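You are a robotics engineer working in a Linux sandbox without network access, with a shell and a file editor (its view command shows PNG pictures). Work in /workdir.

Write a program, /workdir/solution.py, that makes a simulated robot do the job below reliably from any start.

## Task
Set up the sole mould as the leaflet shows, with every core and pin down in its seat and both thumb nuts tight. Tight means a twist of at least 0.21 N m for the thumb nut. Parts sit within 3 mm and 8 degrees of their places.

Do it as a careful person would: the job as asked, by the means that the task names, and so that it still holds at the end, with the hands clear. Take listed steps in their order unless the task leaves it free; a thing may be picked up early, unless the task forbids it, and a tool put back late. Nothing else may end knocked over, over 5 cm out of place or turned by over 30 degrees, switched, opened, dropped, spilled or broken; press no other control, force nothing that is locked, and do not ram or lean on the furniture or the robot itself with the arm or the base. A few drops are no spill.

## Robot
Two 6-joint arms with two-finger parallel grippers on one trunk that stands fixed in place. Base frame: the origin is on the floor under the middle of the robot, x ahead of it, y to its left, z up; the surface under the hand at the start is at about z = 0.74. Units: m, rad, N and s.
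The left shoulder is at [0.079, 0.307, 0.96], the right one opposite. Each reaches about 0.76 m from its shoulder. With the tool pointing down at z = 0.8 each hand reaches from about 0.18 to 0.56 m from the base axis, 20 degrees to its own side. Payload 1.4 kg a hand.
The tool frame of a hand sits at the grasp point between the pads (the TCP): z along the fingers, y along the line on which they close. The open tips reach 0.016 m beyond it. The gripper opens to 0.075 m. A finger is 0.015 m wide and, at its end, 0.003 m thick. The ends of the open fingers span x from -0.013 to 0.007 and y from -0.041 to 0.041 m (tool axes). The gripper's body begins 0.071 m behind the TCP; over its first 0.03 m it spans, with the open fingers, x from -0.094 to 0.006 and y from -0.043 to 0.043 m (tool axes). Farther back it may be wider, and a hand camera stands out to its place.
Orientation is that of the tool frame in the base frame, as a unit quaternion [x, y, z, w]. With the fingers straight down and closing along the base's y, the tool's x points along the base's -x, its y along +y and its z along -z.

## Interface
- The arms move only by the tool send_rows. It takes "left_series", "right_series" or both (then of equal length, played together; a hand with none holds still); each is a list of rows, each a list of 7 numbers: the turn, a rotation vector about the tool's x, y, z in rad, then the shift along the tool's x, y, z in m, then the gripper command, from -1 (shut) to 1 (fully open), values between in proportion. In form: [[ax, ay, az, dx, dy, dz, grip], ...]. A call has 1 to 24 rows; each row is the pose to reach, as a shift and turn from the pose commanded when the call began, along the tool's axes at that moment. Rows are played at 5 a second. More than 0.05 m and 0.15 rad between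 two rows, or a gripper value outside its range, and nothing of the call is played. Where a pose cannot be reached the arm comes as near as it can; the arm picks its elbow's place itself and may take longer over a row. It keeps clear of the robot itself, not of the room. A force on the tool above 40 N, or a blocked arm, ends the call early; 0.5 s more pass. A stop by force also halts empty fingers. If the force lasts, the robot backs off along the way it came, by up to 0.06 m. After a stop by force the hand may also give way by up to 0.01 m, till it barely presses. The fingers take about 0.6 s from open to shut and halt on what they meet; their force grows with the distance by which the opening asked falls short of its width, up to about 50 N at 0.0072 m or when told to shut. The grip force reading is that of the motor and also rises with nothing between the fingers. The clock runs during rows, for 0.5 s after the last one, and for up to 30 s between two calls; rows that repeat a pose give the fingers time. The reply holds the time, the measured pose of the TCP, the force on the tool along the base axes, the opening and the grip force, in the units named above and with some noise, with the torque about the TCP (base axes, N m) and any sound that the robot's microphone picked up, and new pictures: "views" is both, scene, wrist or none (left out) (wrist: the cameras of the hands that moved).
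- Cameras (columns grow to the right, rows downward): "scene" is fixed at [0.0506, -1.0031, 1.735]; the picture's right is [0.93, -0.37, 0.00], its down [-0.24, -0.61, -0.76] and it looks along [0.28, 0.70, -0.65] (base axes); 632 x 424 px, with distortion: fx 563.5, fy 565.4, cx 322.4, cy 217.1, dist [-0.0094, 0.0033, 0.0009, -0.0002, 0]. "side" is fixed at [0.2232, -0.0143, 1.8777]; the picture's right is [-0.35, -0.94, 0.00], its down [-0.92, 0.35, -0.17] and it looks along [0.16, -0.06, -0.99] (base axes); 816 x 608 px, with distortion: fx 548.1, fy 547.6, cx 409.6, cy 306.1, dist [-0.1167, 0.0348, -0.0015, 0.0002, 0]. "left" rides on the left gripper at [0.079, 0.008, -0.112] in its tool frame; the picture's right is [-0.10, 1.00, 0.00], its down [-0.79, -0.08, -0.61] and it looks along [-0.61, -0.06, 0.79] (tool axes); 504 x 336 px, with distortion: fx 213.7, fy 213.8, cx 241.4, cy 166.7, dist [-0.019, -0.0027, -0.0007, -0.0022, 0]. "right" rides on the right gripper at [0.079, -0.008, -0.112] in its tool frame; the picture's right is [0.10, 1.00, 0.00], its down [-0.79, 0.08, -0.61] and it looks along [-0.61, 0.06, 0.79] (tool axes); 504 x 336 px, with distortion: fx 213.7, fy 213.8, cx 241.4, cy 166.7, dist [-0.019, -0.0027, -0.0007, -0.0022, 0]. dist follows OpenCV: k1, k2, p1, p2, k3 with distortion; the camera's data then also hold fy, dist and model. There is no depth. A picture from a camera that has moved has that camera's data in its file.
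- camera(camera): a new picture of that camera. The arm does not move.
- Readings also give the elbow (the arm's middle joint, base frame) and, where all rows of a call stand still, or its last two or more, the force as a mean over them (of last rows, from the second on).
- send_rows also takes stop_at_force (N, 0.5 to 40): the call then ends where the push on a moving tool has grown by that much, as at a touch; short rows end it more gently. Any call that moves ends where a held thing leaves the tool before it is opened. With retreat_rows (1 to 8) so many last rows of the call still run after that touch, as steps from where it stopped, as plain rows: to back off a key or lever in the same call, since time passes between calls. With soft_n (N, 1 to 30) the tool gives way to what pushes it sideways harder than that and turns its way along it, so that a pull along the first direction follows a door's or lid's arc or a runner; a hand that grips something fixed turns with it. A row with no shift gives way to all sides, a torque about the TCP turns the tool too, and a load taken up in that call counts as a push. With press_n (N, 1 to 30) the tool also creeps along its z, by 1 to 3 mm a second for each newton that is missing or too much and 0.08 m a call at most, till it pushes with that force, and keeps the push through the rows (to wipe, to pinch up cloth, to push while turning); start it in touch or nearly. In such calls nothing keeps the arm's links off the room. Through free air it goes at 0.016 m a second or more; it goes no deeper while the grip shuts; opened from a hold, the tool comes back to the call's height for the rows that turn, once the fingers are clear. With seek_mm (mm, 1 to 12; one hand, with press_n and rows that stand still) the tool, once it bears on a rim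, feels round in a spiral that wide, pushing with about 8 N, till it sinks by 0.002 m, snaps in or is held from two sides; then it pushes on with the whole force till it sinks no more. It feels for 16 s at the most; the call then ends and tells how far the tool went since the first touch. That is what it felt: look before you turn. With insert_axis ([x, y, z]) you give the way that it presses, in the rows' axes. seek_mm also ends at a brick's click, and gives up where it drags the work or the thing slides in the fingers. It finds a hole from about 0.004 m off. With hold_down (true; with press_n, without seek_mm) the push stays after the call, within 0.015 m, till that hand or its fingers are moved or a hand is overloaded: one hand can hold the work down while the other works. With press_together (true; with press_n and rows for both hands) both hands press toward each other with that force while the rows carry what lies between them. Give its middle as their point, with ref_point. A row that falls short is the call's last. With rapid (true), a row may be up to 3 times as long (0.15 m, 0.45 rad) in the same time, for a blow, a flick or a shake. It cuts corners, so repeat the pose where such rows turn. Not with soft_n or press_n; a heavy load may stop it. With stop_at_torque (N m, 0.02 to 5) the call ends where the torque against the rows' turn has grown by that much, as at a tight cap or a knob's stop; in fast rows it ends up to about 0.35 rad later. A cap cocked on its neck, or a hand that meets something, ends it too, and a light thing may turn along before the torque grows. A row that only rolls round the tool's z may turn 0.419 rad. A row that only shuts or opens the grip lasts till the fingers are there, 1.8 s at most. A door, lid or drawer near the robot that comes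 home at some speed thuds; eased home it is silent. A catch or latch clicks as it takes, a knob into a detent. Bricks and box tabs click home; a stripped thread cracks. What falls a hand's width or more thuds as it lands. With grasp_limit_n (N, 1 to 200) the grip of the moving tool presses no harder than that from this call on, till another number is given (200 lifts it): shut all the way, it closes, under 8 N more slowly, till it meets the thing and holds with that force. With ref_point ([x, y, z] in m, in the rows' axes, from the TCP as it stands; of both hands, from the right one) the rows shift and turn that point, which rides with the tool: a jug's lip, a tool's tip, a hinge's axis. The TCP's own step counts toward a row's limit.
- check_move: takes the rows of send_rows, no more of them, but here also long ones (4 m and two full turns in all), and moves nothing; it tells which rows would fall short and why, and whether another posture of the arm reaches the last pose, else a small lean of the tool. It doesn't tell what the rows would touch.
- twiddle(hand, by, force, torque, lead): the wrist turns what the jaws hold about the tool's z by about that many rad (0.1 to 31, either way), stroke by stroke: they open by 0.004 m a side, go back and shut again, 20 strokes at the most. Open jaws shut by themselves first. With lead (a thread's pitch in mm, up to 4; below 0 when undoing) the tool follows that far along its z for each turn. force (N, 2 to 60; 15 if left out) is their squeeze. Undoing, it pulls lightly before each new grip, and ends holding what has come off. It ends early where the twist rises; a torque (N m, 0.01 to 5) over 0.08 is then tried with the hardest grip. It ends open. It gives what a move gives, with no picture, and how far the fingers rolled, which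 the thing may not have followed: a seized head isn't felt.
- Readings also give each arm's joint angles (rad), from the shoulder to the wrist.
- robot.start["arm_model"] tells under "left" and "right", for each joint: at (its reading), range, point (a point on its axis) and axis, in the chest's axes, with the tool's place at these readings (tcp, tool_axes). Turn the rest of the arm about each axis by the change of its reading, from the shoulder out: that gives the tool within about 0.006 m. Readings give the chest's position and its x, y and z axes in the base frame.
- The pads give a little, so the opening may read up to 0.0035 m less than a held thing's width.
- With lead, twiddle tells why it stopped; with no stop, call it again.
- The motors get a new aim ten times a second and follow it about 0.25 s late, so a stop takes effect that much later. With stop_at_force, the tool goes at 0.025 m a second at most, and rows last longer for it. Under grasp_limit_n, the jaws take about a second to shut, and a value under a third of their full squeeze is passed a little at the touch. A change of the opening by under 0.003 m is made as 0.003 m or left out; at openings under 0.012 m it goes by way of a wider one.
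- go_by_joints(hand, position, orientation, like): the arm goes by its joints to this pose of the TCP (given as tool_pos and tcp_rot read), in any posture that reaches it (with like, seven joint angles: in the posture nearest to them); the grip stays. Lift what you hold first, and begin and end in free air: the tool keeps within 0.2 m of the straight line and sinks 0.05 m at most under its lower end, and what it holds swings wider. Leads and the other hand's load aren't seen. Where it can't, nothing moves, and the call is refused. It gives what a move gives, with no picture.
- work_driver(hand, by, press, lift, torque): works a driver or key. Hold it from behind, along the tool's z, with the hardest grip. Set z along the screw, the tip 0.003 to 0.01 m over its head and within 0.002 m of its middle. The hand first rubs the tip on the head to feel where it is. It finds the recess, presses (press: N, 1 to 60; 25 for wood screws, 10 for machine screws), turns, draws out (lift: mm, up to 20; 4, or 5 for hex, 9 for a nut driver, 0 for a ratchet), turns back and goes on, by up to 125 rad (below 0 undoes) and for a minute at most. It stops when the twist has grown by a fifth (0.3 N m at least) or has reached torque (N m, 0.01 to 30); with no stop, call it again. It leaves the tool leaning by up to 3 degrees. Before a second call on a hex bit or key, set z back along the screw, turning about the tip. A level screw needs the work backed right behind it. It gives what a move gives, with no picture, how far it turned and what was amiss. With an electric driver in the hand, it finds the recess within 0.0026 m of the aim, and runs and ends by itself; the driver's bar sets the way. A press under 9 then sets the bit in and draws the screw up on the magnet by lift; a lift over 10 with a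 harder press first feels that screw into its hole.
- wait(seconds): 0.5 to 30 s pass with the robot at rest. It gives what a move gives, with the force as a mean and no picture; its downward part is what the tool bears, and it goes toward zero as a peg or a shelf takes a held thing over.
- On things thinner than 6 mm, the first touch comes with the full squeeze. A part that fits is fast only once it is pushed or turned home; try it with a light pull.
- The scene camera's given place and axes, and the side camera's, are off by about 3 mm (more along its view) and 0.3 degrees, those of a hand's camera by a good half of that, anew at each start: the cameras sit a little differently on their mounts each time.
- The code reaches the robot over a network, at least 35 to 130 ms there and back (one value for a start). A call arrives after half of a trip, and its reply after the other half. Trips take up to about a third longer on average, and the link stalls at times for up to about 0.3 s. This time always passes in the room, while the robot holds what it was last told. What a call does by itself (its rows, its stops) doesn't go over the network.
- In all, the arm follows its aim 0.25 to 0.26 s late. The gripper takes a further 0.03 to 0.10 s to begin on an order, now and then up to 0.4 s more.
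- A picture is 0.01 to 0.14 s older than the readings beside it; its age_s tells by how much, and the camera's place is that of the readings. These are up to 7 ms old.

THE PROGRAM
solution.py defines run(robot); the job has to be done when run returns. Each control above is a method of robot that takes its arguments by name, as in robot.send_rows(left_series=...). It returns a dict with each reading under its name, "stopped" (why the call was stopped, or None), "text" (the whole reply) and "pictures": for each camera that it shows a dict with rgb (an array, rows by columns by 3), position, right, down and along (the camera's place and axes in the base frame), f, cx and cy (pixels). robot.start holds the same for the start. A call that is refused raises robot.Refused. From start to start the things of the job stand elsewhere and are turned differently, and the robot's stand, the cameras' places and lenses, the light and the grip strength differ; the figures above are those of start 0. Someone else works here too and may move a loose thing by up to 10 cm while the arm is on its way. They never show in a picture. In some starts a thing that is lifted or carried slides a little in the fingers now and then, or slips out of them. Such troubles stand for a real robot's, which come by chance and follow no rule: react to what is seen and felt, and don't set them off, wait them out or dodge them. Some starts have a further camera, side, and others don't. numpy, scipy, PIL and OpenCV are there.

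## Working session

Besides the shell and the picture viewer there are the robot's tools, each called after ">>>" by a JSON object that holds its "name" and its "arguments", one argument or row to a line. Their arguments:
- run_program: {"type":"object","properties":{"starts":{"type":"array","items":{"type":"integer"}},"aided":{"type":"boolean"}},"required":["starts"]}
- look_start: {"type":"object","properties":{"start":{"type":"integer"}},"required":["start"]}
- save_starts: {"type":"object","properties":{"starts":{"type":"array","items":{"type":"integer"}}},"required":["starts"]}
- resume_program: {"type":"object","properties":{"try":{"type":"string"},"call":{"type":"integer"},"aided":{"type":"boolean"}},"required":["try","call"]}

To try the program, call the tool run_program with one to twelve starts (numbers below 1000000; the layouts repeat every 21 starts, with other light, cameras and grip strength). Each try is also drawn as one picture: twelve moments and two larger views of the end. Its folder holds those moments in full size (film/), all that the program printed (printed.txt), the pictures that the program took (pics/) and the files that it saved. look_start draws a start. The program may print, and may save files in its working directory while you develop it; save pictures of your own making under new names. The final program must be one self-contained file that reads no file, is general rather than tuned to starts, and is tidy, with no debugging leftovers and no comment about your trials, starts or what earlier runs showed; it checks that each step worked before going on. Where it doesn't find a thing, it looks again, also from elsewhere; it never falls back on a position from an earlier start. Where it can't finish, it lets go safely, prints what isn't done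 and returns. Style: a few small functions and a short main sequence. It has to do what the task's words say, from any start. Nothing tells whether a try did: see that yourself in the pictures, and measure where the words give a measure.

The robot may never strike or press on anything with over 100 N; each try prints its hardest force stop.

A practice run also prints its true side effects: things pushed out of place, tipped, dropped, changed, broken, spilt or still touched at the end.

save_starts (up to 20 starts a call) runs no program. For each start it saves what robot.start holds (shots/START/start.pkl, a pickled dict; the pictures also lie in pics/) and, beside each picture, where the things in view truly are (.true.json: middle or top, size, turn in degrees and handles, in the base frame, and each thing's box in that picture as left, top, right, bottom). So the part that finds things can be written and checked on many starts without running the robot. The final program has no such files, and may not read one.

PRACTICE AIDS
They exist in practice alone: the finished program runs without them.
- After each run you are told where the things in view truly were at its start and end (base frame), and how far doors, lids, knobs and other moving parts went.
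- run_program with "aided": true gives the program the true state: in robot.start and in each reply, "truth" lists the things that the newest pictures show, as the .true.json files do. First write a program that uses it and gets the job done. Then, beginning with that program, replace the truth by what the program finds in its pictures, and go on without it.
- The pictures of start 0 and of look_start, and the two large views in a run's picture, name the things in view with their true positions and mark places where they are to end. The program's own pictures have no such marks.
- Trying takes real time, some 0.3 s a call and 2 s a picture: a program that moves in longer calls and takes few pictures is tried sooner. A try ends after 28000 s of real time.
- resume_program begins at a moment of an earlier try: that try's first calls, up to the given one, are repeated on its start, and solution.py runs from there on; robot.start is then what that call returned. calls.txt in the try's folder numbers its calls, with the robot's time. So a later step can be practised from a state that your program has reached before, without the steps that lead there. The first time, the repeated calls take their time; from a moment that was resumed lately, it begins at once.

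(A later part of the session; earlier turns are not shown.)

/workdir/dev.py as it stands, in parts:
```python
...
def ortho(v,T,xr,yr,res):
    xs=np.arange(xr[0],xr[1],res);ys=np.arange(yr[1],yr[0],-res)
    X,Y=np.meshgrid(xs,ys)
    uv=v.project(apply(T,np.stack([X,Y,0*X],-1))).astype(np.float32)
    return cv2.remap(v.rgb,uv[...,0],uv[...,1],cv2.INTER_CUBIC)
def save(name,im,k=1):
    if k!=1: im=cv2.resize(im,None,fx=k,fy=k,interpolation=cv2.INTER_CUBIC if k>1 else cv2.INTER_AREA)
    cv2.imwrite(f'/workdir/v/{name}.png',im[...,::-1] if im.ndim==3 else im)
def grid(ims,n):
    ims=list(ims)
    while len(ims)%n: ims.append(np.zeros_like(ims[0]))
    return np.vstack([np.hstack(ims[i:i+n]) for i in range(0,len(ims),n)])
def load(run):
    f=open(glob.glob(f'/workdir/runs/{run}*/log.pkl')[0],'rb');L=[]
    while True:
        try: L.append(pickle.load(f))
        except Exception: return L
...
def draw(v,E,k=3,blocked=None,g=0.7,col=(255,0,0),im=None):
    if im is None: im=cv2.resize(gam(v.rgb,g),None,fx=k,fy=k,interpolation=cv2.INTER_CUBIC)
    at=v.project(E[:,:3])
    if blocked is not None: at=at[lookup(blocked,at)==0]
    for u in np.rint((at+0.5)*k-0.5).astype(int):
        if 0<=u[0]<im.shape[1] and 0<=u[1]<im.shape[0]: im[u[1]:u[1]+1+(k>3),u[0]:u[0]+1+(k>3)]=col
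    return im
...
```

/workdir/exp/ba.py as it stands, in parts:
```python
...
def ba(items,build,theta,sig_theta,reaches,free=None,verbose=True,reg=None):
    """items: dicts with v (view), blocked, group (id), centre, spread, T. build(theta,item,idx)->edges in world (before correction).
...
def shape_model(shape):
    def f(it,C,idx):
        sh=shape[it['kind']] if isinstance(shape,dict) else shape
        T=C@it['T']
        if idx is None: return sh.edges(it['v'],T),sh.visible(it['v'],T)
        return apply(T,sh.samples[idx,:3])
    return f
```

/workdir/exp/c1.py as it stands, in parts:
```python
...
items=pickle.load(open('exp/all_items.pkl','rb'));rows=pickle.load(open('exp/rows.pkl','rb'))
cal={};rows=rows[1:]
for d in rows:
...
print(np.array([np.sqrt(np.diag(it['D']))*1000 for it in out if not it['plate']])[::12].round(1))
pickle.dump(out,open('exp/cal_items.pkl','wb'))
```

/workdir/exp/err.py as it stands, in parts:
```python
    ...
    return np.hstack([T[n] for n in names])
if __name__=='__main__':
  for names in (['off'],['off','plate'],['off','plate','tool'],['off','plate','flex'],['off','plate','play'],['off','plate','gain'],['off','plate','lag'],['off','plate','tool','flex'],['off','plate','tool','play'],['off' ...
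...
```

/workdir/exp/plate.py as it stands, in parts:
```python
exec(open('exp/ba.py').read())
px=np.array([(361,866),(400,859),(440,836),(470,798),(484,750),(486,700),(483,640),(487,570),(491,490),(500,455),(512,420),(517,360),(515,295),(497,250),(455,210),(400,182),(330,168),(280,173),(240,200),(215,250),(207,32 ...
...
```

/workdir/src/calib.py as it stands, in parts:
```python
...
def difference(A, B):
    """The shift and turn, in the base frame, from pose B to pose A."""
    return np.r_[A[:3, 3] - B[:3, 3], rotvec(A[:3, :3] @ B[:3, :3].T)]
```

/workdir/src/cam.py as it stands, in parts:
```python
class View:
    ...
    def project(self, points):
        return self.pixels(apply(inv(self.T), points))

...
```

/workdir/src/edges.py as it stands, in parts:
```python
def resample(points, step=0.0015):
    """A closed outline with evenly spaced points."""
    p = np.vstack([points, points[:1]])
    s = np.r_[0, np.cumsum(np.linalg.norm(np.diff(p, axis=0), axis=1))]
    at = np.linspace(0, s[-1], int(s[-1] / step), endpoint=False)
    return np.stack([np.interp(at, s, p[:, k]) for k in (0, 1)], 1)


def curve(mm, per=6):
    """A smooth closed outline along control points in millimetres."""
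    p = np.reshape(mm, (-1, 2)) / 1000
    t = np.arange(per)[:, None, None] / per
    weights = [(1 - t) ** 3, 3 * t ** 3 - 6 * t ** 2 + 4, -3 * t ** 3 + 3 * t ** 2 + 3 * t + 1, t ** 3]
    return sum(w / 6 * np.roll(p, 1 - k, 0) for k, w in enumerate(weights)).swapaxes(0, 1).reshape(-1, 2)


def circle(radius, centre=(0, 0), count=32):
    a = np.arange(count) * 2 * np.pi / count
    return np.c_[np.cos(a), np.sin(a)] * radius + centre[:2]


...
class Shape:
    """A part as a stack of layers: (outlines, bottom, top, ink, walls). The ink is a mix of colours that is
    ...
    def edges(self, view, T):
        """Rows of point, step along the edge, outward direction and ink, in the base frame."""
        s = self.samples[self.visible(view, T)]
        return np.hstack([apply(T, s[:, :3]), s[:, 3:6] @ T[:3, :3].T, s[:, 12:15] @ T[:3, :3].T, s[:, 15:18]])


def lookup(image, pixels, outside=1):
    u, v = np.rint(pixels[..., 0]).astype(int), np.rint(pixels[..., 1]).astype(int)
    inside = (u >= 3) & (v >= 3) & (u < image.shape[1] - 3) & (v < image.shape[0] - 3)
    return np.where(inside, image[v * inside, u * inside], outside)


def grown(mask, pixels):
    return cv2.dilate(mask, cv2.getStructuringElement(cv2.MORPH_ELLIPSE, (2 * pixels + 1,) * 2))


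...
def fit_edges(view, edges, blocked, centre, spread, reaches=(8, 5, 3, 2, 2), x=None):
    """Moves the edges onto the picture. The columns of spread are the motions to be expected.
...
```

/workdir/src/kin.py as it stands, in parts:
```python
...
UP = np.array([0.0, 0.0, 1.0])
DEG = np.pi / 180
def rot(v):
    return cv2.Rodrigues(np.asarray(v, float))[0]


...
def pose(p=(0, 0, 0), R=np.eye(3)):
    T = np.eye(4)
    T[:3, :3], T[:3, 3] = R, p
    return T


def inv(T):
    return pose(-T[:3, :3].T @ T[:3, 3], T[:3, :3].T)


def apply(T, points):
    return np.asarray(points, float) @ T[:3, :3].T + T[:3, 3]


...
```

```bash
cd /workdir; sed -i "s/^cal={};rows=rows\[1:\]/cal={};rows=rows[:1]+rows[2:]/" exp/c1.py; python3 - < exp/c1.py | head -2; cat > exp/cores.py <<'E'
exec(open('exp/ba.py').read())
items=pickle.load(open('exp/cal_items.pkl','rb'))
def collect(name,shapes,maxd=0.3,minshare=0.5,minlen=60,extra=None):
    out=[]
    for i,it in enumerate(items):
        v=it['v']
        for t in it['tr']:
            if name in t['name']:
                l=apply(inv(v.T),t['centre']);u=v.project(np.array(t['centre']))
                if l[2]>0.05 and 20<u[0]<480 and 10<u[1]<250 and np.linalg.norm(l)<maxd:
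                    T=pose([*t['centre'][:2],0.74],rot([0,0,t['yaw']*DEG]));k='left' if 'left' in t['name'] else 'right'
                    sp=np.diag([.003,.003,.0015,.005,.005,.02])
                    C,s,ln,_=fit_edges(v,shapes[k].edges(v,T),it['blocked'],T[:3,3],sp)
                    if s>minshare and ln>minlen: out.append(dict(it,T=T,kind=k,group=len(out),centre=T[:3,3],spread=sp,x=np.linalg.solve(sp,difference(C@T,T)),i=i))
    return out
def both(f):
    return {'right':f(lambda o:o),'left':f(mirrored)}
def show(its,shapes,r,n=10):
    its=sorted(its,key=lambda it:np.linalg.norm(it['v'].T[:3,3]-it['centre']))[:n];ims=[]
    for it in its:
        v=it['v'];T=it['C']@it['T'];im=draw(v,shapes[it['kind']].edges(v,T),4,it['blocked'],col=(0,0,255));u=v.project(T[:3,3]+[0,0,0.01])*4;R=int(4*r*214/np.linalg.norm(v.T[:3,3]-it['centre']))
        ims.append(cv2.resize(cv2.getRectSubPix(im,(2*R,2*R),tuple(u)),(360,360),interpolation=cv2.INTER_AREA))
    return ims
def normals(C):
    t=np.roll(C,-1,0)-np.roll(C,1,0);return t[:,::-1]*[1,-1]/np.linalg.norm(t,axis=1)[:,None]
if __name__=='__main__':
    H0=np.array([(0,-19.6),(8,-18),(14.8,-13.5),(19.4,-6.6),(20.6,1.5),(20.5,8),(20.5,15),(20.3,18.8),(16,19),(8,19),(0,19)])
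    H=np.vstack([H0,H0[-2:0:-1]*[-1,1]]);NH=normals(H)
    def heel(th): 
        o=curve(H+NH*np.r_[th[2:],th[-2:2:-1]][:,None],4);return both(lambda m:Shape(([o],th[0]/1000,th[1]/1000,WARM,True)))
    th=np.r_[0,21,np.zeros(len(H0))];its=collect('heel',heel(th));print(len(its))
    th,sd=ba(its,lambda t:shape_model(heel(t)),th,np.r_[3,.1,np.ones(len(H0))],(4,3,2,2,1.5));print(th.round(1),sd.round(2));print((H+NH*np.r_[th[2:],th[-2:2:-1]][:,None])[:len(H0)].round(1).ravel().tolist())
    print(np.array([it['spread']@it['x'] for it in its]).mean(0)*1000,np.array([it['spread']@it['x'] for it in its]).std(0)*1000)
    ims=show(its,heel(th),0.04)
    P=np.array([(0,-27),(11,-27),(20,-27),(24.5,-26.5),(26.3,-21),(27.3,-12),(27.4,-2),(27,7),(22,15.5),(14,21.5),(4,26),(-6,27.5),(-15,27.3),(-22,24),(-26,15),(-27.3,5),(-27.4,-5),(-27.4,-14),(-27,-21),(-24.5,-26.5),(-19,-27),(-10,-27)]);NP=normals(P)
    def toe(th):
        o=curve(P+NP*th[2:,None],4);return both(lambda m:Shape(([m(o)],th[0]/1000,th[1]/1000,WARM,True)))
    th=np.r_[0,19,np.zeros(len(P))];its=collect('toe',toe(th));print(len(its))
    th,sd=ba(its,lambda t:shape_model(toe(t)),th,np.r_[3,.1,np.ones(len(P))],(4,3,2,2,1.5));print(th.round(1),sd.round(2));print((P+NP*th[2:,None]).round(1).ravel().tolist())
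    print(np.array([it['spread']@it['x'] for it in its]).mean(0)*1000,np.array([it['spread']@it['x'] for it in its]).std(0)*1000)
    save('a',grid(ims+show(its,toe(th),0.05),5))
E
python3 - < exp/cores.py
```

```text
('004', 'left') [0.7 2.1 1.5 1.  1.3 2.1 1.6 1.  0.5 0.6 2.4 0.5 0.4 0.9]
('004', 'right') [9.3 1.4 1.8 1.8 1.6 1.8]
53
4 median 0.334 step 2.769
3 median 0.251 step 0.305
2 median 0.241 step 0.044
2 median 0.239 step 0.032
1.5 median 0.232 step 0.033
[ 3.2 21.   0.5  0.3  0.6  0.1 -0.  -0.4  0.  -0.9 -0.3 -0.7 -0.2] [0.18 0.1  0.31 0.29 0.22 0.13 0.1  0.1  0.11 0.29 0.31 0.28 0.31]
[0.0, -20.1, 8.1, -18.3, 15.2, -13.9, 19.5, -6.6, 20.6, 1.5, 20.1, 8.0, 20.5, 15.0, 19.7, 18.1, 16.0, 18.7, 8.0, 18.3, 0.0, 18.8]
[-0.6199 -0.3234  0.2073  0.0155 -0.0161 -0.0833] [1.7166 1.1407 1.1065 0.5504 0.4636 9.0359]
60
4 median 0.295 step 2.37
3 median 0.226 step 0.382
2 median 0.217 step 0.238
2 median 0.211 step 0.087
1.5 median 0.203 step 0.125
[ 2.8 19.1  0.2  0.1  0.2  0.4  0.8 -0.   0.2  0.2  0.1 -1.1  0.2 -0.5  0.7  0.2  0.6 -0.3 -0.4 -0.4 -0.5  0.5  0.2  0.1] [0.16 0.1  0.24 0.23 0.27 0.28 0.26 0.23 0.23 0.25 0.27 0.26 0.25 0.25 0.27 0.27 0.24 0.23 0.23 0.22 0.26 0.27 0.27 0.23]
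[0.0, -27.2, 11.0, -27.1, 20.0, -27.2, 24.8, -26.8, 27.1, -21.2, 27.3, -12.0, 27.6, -2.0, 27.2, 7.0, 22.1, 15.6, 13.5, 20.6, 4.1, 26.2, -6.0, 27.0, -15.2, 28.0, -22.1, 24.1, -26.6, 15.2, -27.0, 5.0, -27.0, -5.0, -27.0, -14.0, -26.5, -20.9, -24.8, -26.9, -19.0, -27.2, -10.0, -27.1]
[-0.1967  0.3152  0.2478  0.1057 -0.114   2.1616] [1.539  1.5294 1.1633 0.9396 0.4674 6.4439]
```

View /workdir/v/a.png

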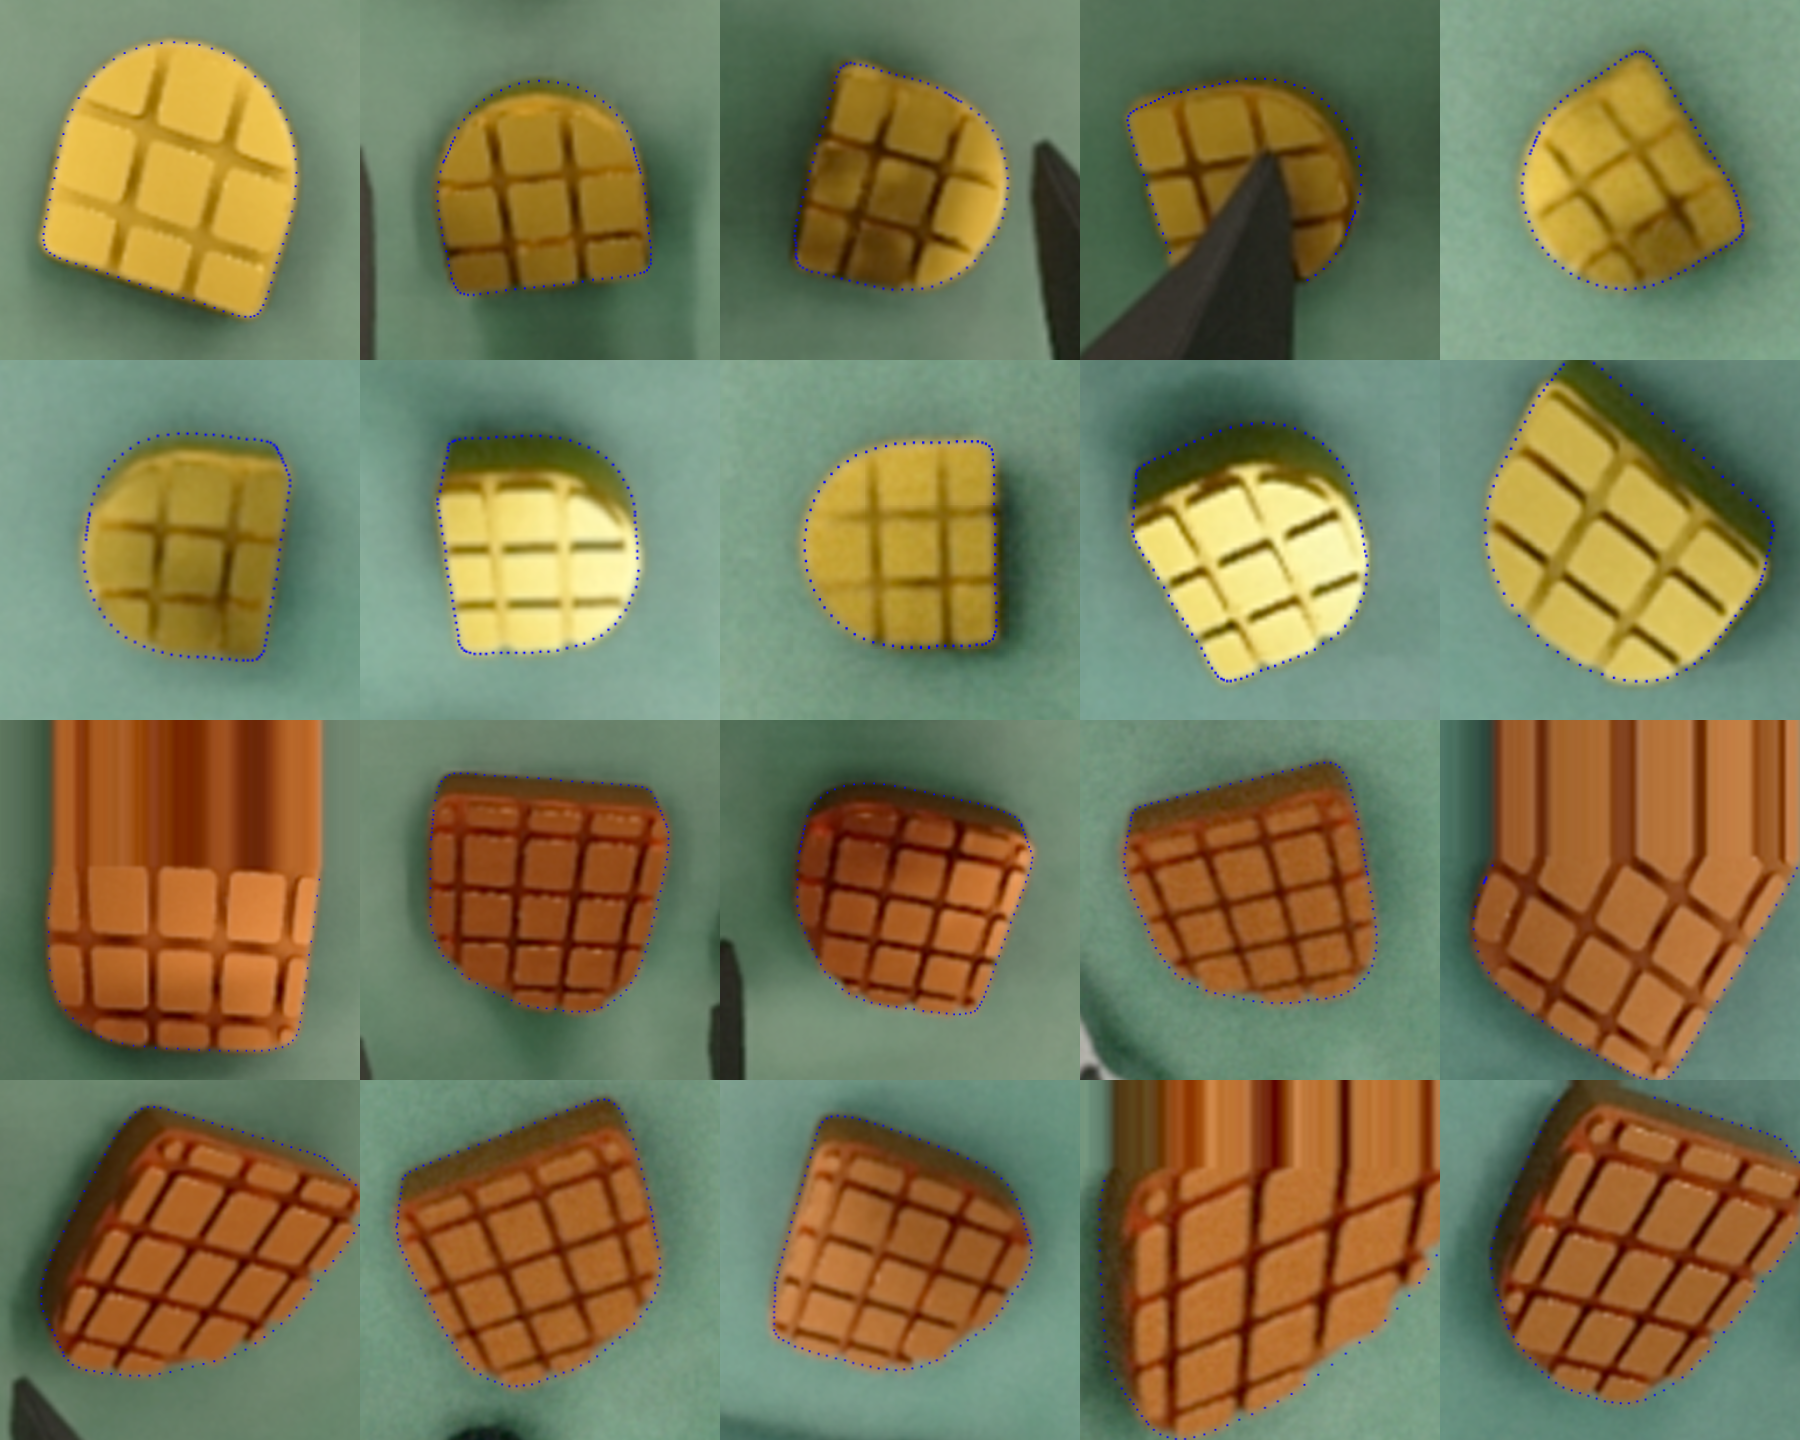

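```bash
cd /workdir; cat > exp/ring.py <<'E'
__name__='x'
exec(open('exp/cores.py').read())
SOLE=np.reshape([68.7,-82.4,78.5,-80.9,87.4,-76.4,94.3,-69.3,98.8,-60.6,100.0,-50.9,99.8,-41.2,99.6,-31.7,98.8,-22.2,100.0,-12.7,100.7,-3.2,100.9,6.3,101.5,15.8,105.4,24.6,107.7,33.9,107.4,43.6,107.9,53.1,106.9,62.7,102.7,71.5,96.4,78.8,88.5,84.4,79.7,88.5,70.4,91.0,60.8,91.9,51.0,91.9,41.7,88.4,35.2,80.9,31.6,71.6,30.4,62.0,30.1,52.4,30.5,42.8,30.2,33.3,32.8,24.0,36.5,15.1,37.0,5.6,37.0,-4.0,38.5,-13.5,43.0,-22.5,39.7,-31.9,37.7,-41.3,37.9,-50.9,38.9,-60.5,43.5,-69.3,50.4,-76.3,58.9,-80.7],(-1,2))-[68.9,0]
px=np.array([(1681,975),(1720,962),(1745,925),(1752,880),(1790,835),(1825,795),(1848,750),(1853,700),(1850,600),(1852,510),(1858,450),(1875,395),(1882,320),(1878,240),(1862,200),(1848,165),(1855,120),(1858,80),(1840,48),(1805,37),(1770,48),(1740,75),(1700,86),(1640,82),(1580,87),(1525,115),(1488,170),(1472,240),(1470,320),(1472,390),(1485,440),(1497,490),(1500,550),(1514,598),(1506,660),(1505,730),(1520,790),(1560,835),(1603,872),(1613,920),(1638,960)])
O=resample((px-[1681,907])*[1,-1]/4+[0,-102],10.5);NO=normals(O)
def ring(th):
    z,d,sy,sr,dx,dy,dr=th[:7]/1000
    s=curve(SOLE,4);s=(s+normals(s)*d)[::-1];o=curve(O+NO*th[7:,None],4)
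    return both(lambda m:Shape(([m(o),m(s),m(circle(sr,(0,sy),12)[::-1]),m(circle(dr,(dx,dy),12)[::-1])],0,z,RED,False)))
th=np.r_[15,0,-102,4.5,31.6,99.5,5,np.zeros(len(O))]
for it in items:
    it['tr']=[dict(t,centre=list(np.array(t['centre'])+rot([0,0,t['yaw']*DEG])@[0,0.0022,0])) if 'ring' in t['name'] else t for t in it['tr']]
its=collect('ring',ring(th),0.35,0.4,200);print(len(its))
for it in its:
    if it['plate']:
        sp=np.diag([.003,.003,.0004,.002,.002,.02]);it['x']=np.linalg.solve(sp,it['spread']@it['x']);it['spread']=sp
th,sd=ba(its,lambda t:shape_model(ring(t)),th,np.r_[3,1,3,1,3,3,1,np.ones(len(O))*2],(4,3,2,2,1.5));print(th.round(1),sd.round(2));print((O+NO*th[7:,None]).round(1).ravel().tolist())
print(np.array([it['spread']@it['x'] for it in its]).mean(0)*1000,np.array([it['spread']@it['x'] for it in its]).std(0)*1000,np.sort([it['share'] for it in its]).round(2))
ims=show(its,ring(th),0.11,5)
def rack(th):
    W,L,h,x1,y1,x2,y2,y3,y4,r1,h1,r2,h2,r3,h3,r4=th/1000
    return both(lambda m:Shape(([box(W,L,0.004,20)],0,h,WARM,False),([circle(r1,(s*x1,y1),20) for s in(1,-1)],h,h1,WARM,True),([circle(r2,(s*x2,y),16) for s in (1,-1) for y in(y2,y3)],h,h2,-WARM,True),([circle(r3,(0,y4))],h,h3,-WARM,False),([circle(r4,(0,y4),12)],h3,h3,DARK,False)))
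th=np.array([74,170,20,20,-62,20,-18,21,64,8.5,35,6,36,13,34,3.5])
its=collect('rack',rack(th),0.35,0.4,200);print(len(its))
th,sd=ba(its,lambda t:shape_model(rack(t)),th,np.r_[1,1,.05,np.ones(13)*2],(4,3,2,2,1.5));print(th.round(1),sd.round(2))
print(np.array([it['spread']@it['x'] for it in its]).mean(0)*1000,np.array([it['spread']@it['x'] for it in its]).std(0)*1000,np.sort([it['share'] for it in its]).round(2))
ims+=show(its,rack(th),0.08,5)
PT=pose(np.load('exp/plate_th.npy')[-3:]/1000)@pose([0.579,-0.05,0.7765],rot([0,0,-np.pi/2]));print(PT[:3,3])
for P in ([(68.9,-102),(-68.9,-102)],[(100.5,99.5),(-100.5,99.5)]):
    out=[]
    for it in items:
        if it['plate']:
            for p in P:
                c=apply(PT,np.r_[p,0]/1000);d=it['v'].T[:3,3]-c;r=np.linalg.norm(d);u=it['v'].project(np.array([c,c+[0,0,.035]]))
                if (lookup(grown(it['blocked'],8),u)==0).all() and apply(inv(it['v'].T),c)[2]>.05: out.append((r/np.hypot(d[0],d[1])*r,it,c,d))
    out.sort(key=lambda o:o[0])
    for _,it,c,d in out[:5]:
        x=np.cross(UP,d);x/=np.linalg.norm(x);im=gam(ortho(it['v'],pose(c,np.c_[x,UP,np.cross(x,UP)]),(-0.036,0.036),(-0.022,0.05),0.0002),0.8)[:360,:360].copy();im[::50,::4]=255,0,0;im[::4,30::50]=255,0,0;ims.append(im)
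save('a',grid(ims,5))
E
python3 - < exp/ring.py
```

```text
115
4 median 0.388 step 4.051
3 median 0.131 step 0.659
2 median 0.125 step 0.38
2 median 0.125 step 0.232
1.5 median 0.124 step 0.147
[  14.     0.1 -102.2    4.6   32.2  101.7    5.2    1.3    1.6    1.8   -0.8   -0.5    2.1    1.4    1.1    0.9    1.2    0.9    0.7    1.8    1.6    0.6    1.8    2.4    1.3    2.1    1.8    1.5
   -0.6    1.9    4.1    2.9    2.5   -1.7   -0.9    1.9    1.1    1.7    1.2    0.4   -0.2    0.    -0.8   -0.9   -1.3   -0.8   -2.1   -3.1   -1.3   -0.5   -2.8   -0.4    0.4   -0.3   -0.1   -1.7
   -0.2   -1.7   -2.1    1.6    1.5] [0.1  0.02 0.05 0.02 0.06 0.07 0.04 0.09 0.09 0.08 0.09 0.09 0.09 0.08 0.08 0.08 0.08 0.08 0.08 0.08 0.09 0.09 0.09 0.09 0.09 0.1  0.1  0.11 0.12 0.12 0.13 0.14 0.14 0.15 0.22 0.27 0.27 0.25 0.17
 0.14 0.13 0.12 0.12 0.11 0.1  0.1  0.09 0.09 0.09 0.08 0.08 0.08 0.08 0.08 0.08 0.08 0.09 0.09 0.09 0.09 0.09]
[0.0, -120.3, 11.0, -116.7, 17.6, -107.3, 16.9, -95.8, 23.7, -87.4, 32.6, -81.0, 38.6, -71.9, 42.9, -61.9, 43.8, -51.0, 43.9, -40.3, 43.2, -29.7, 43.1, -19.1, 44.4, -8.5, 44.9, 2.1, 45.0, 12.7, 49.4, 22.6, 51.6, 33.2, 51.4, 44.1, 51.9, 54.9, 50.8, 65.7, 46.5, 75.7, 41.4, 85.2, 45.4, 95.7, 47.3, 107.7, 38.0, 116.4, 25.9, 116.5, 18.5, 107.2, 8.5, 103.3, -2.2, 105.6, -12.9, 105.1, -23.9, 104.8, -33.7, 100.0, -41.6, 92.9, -47.0, 83.7, -50.2, 73.6, -51.5, 63.1, -51.7, 52.5, -51.3, 41.9, -51.5, 31.3, -48.5, 21.2, -44.9, 11.1, -44.6, 0.2, -44.8, -10.5, -40.1, -20.6, -42.2, -31.4, -44.2, -41.9, -43.7, -52.6, -42.6, -63.1, -38.3, -72.5, -32.5, -81.1, -23.7, -87.4, -16.9, -95.7, -17.5, -107.5, -11.0, -116.7]
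[-0.143  -0.1152 -0.0046 -0.2305  0.4306 -1.3218] [0.9119 1.0802 0.6098 1.5315 1.403  5.0374] [0.73 0.79 0.89 0.9  0.9  0.9  0.9  0.91 0.91 0.91 0.92 0.92 0.93 0.93 0.93 0.93 0.93 0.93 0.93 0.93 0.93 0.93 0.93 0.94 0.94 0.94 0.94 0.94 0.94 0.94 0.94 0.94 0.94 0.94 0.94 0.95 0.95 0.95 0.95
 0.95 0.95 0.95 0.95 0.95 0.95 0.95 0.95 0.95 0.95 0.95 0.95 0.95 0.95 0.96 0.96 0.96 0.96 0.96 0.96 0.96 0.96 0.96 0.96 0.96 0.96 0.96 0.96 0.96 0.97 0.97 0.97 0.97 0.97 0.97 0.97 0.97 0.97 0.97
 0.98 0.98 0.98 0.98 0.98 0.99 0.99 0.99 0.99 0.99 0.99 0.99 0.99 1.   1.   1.   1.   1.   1.   1.   1.   1.   1.   1.   1.   1.   1.   1.   1.   1.   1.   1.   1.   1.   1.   1.   1.  ]
22
4 median 0.164 step 2.255
3 median 0.166 step 0.399
2 median 0.157 step 0.416
2 median 0.155 step 0.076
1.5 median 0.145 step 0.039
[ 75.3 172.4  20.   20.3 -62.9  20.  -18.   21.   64.    8.3  35.7   6.   36.   13.   34.    3.5] [0.13 0.27 0.05 1.44 0.68 2.   2.   2.   2.   1.3  1.44 2.   2.   2.   2.   2.  ]
[ 0.7028  0.4505  0.329  -0.7759 -0.0051  1.7212] [0.7714 1.4942 0.673  1.7655 1.877  4.4227] [0.67 0.76 0.8  0.85 0.86 0.86 0.87 0.88 0.88 0.89 0.93 0.95 0.95 0.96 0.96 0.97 0.97 0.97 0.97 0.99 0.99 0.99]
[ 0.5791 -0.0501  0.775 ]
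```

View /workdir/v/a.png

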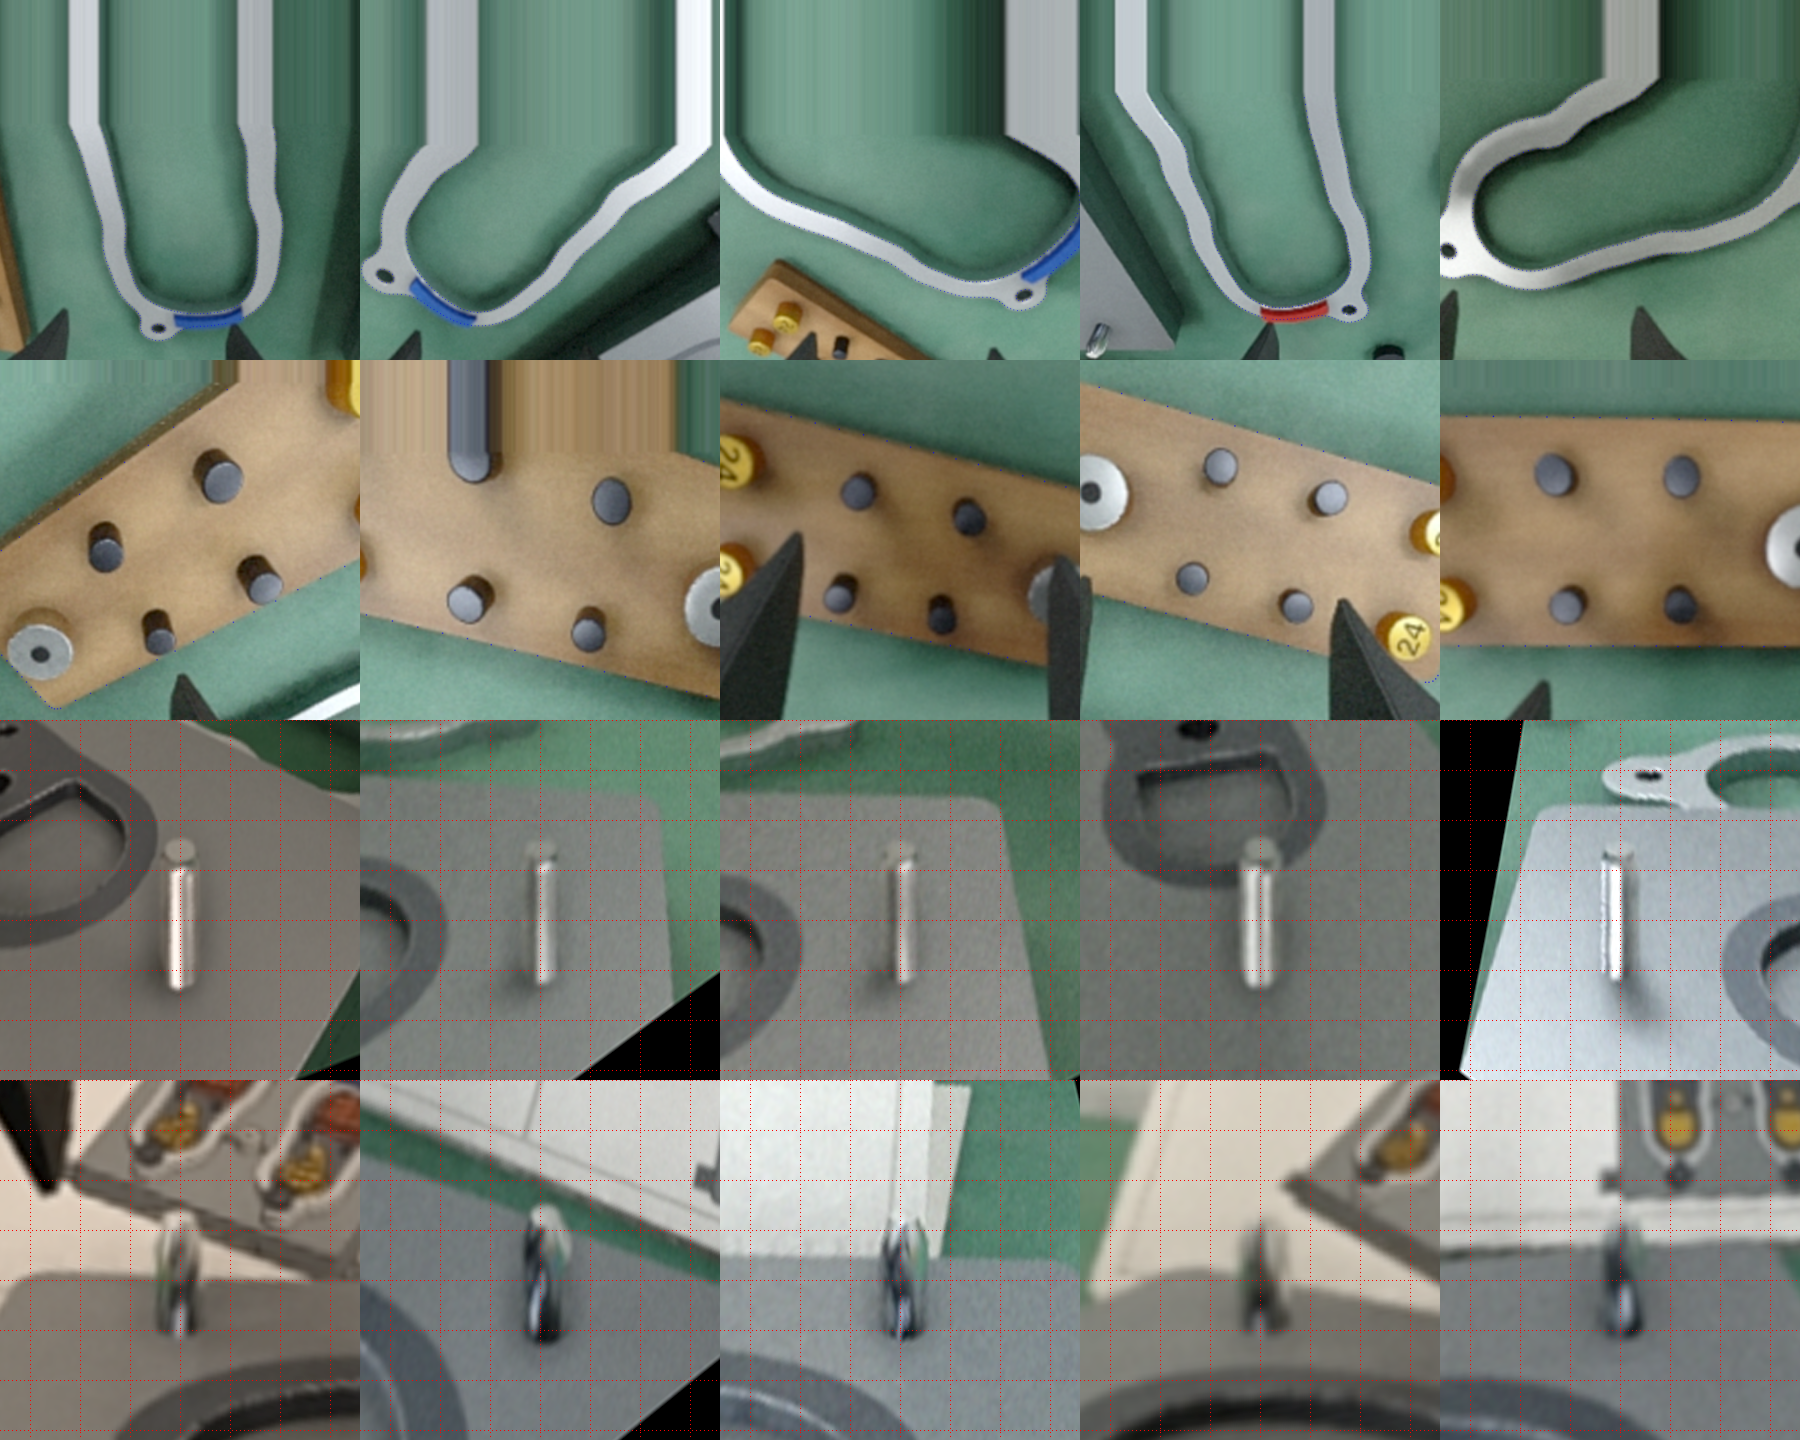

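```bash
cd /workdir; python3 - <<'E'
s=open('exp/ring.py').read()
a=s.index('def rack');b=s.index("PT=pose")
open('exp/rack.py','w').write("__name__='x'\nexec(open('exp/cores.py').read())\nims=[]\n"+s[a:b].replace("([box(W,L,0.004,20)],0,h,","([box(W,L,0.004,20)],h,h,").replace("[74,170,20,","[75,172,20,")+'''
def nut(th):
    r,h0,h,r2=th/1000
    return both(lambda m:Shape(([circle(r)],h0,h,np.array([0.2,-1,0.3]),True),([circle(r2,count=12)],h,h,DARK,False)))
th=np.array([15,0,15,4.]);its=collect('nut',nut(th),0.35,0.4,30);print(len(its))
th,sd=ba(its,lambda t:shape_model(nut(t)),th,np.r_[1,4,.1,1],(4,3,2,2,1.5));print(th.round(1),sd.round(2),np.sort([it['share'] for it in its]).round(2))
ims+=show(its,nut(th),0.035,10)
save('a',grid(ims,5))
''')
E
python3 - < exp/rack.py
```

```text
33
4 median 0.478 step 1.104
3 median 0.264 step 0.125
2 median 0.252 step 0.051
2 median 0.248 step 0.031
1.5 median 0.239 step 0.026
[ 75.2 172.5  20.   20.3 -62.9  20.3 -18.3  22.2  64.8   8.1  35.5   5.5  36.1  13.3  33.5   3.5] [0.1  0.23 0.05 0.04 0.09 0.03 0.05 0.06 0.1  0.03 0.11 0.02 0.11 0.03 0.11 2.  ]
[ 0.6299 -0.5462  0.3377 -0.7656 -0.6787  0.9658] [0.7077 1.6719 0.6479 2.1229 2.2384 5.0921] [0.7  0.73 0.78 0.78 0.8  0.81 0.83 0.84 0.87 0.87 0.88 0.88 0.88 0.88 0.89 0.89 0.89 0.9  0.9  0.9  0.9  0.9  0.91 0.91 0.92 0.92 0.92 0.92 0.93 0.93 0.93 0.94 0.95]
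49
4 median 0.277 step 1.991
3 median 0.209 step 1.266
2 median 0.188 step 0.689
2 median 0.157 step 0.422
1.5 median 0.141 step 0.221
[14.7  4.6 15.2  4. ] [0.03 0.14 0.1  0.04] [0.68 0.79 0.83 0.84 0.86 0.89 0.93 0.93 0.95 0.95 0.97 0.97 0.97 0.98 0.98 0.98 0.98 0.98 0.98 1.   1.   1.   1.   1.   1.   1.   1.   1.   1.   1.   1.   1.   1.   1.   1.   1.   1.   1.   1.
 1.   1.   1.   1.   1.   1.   1.   1.   1.   1.  ]
```

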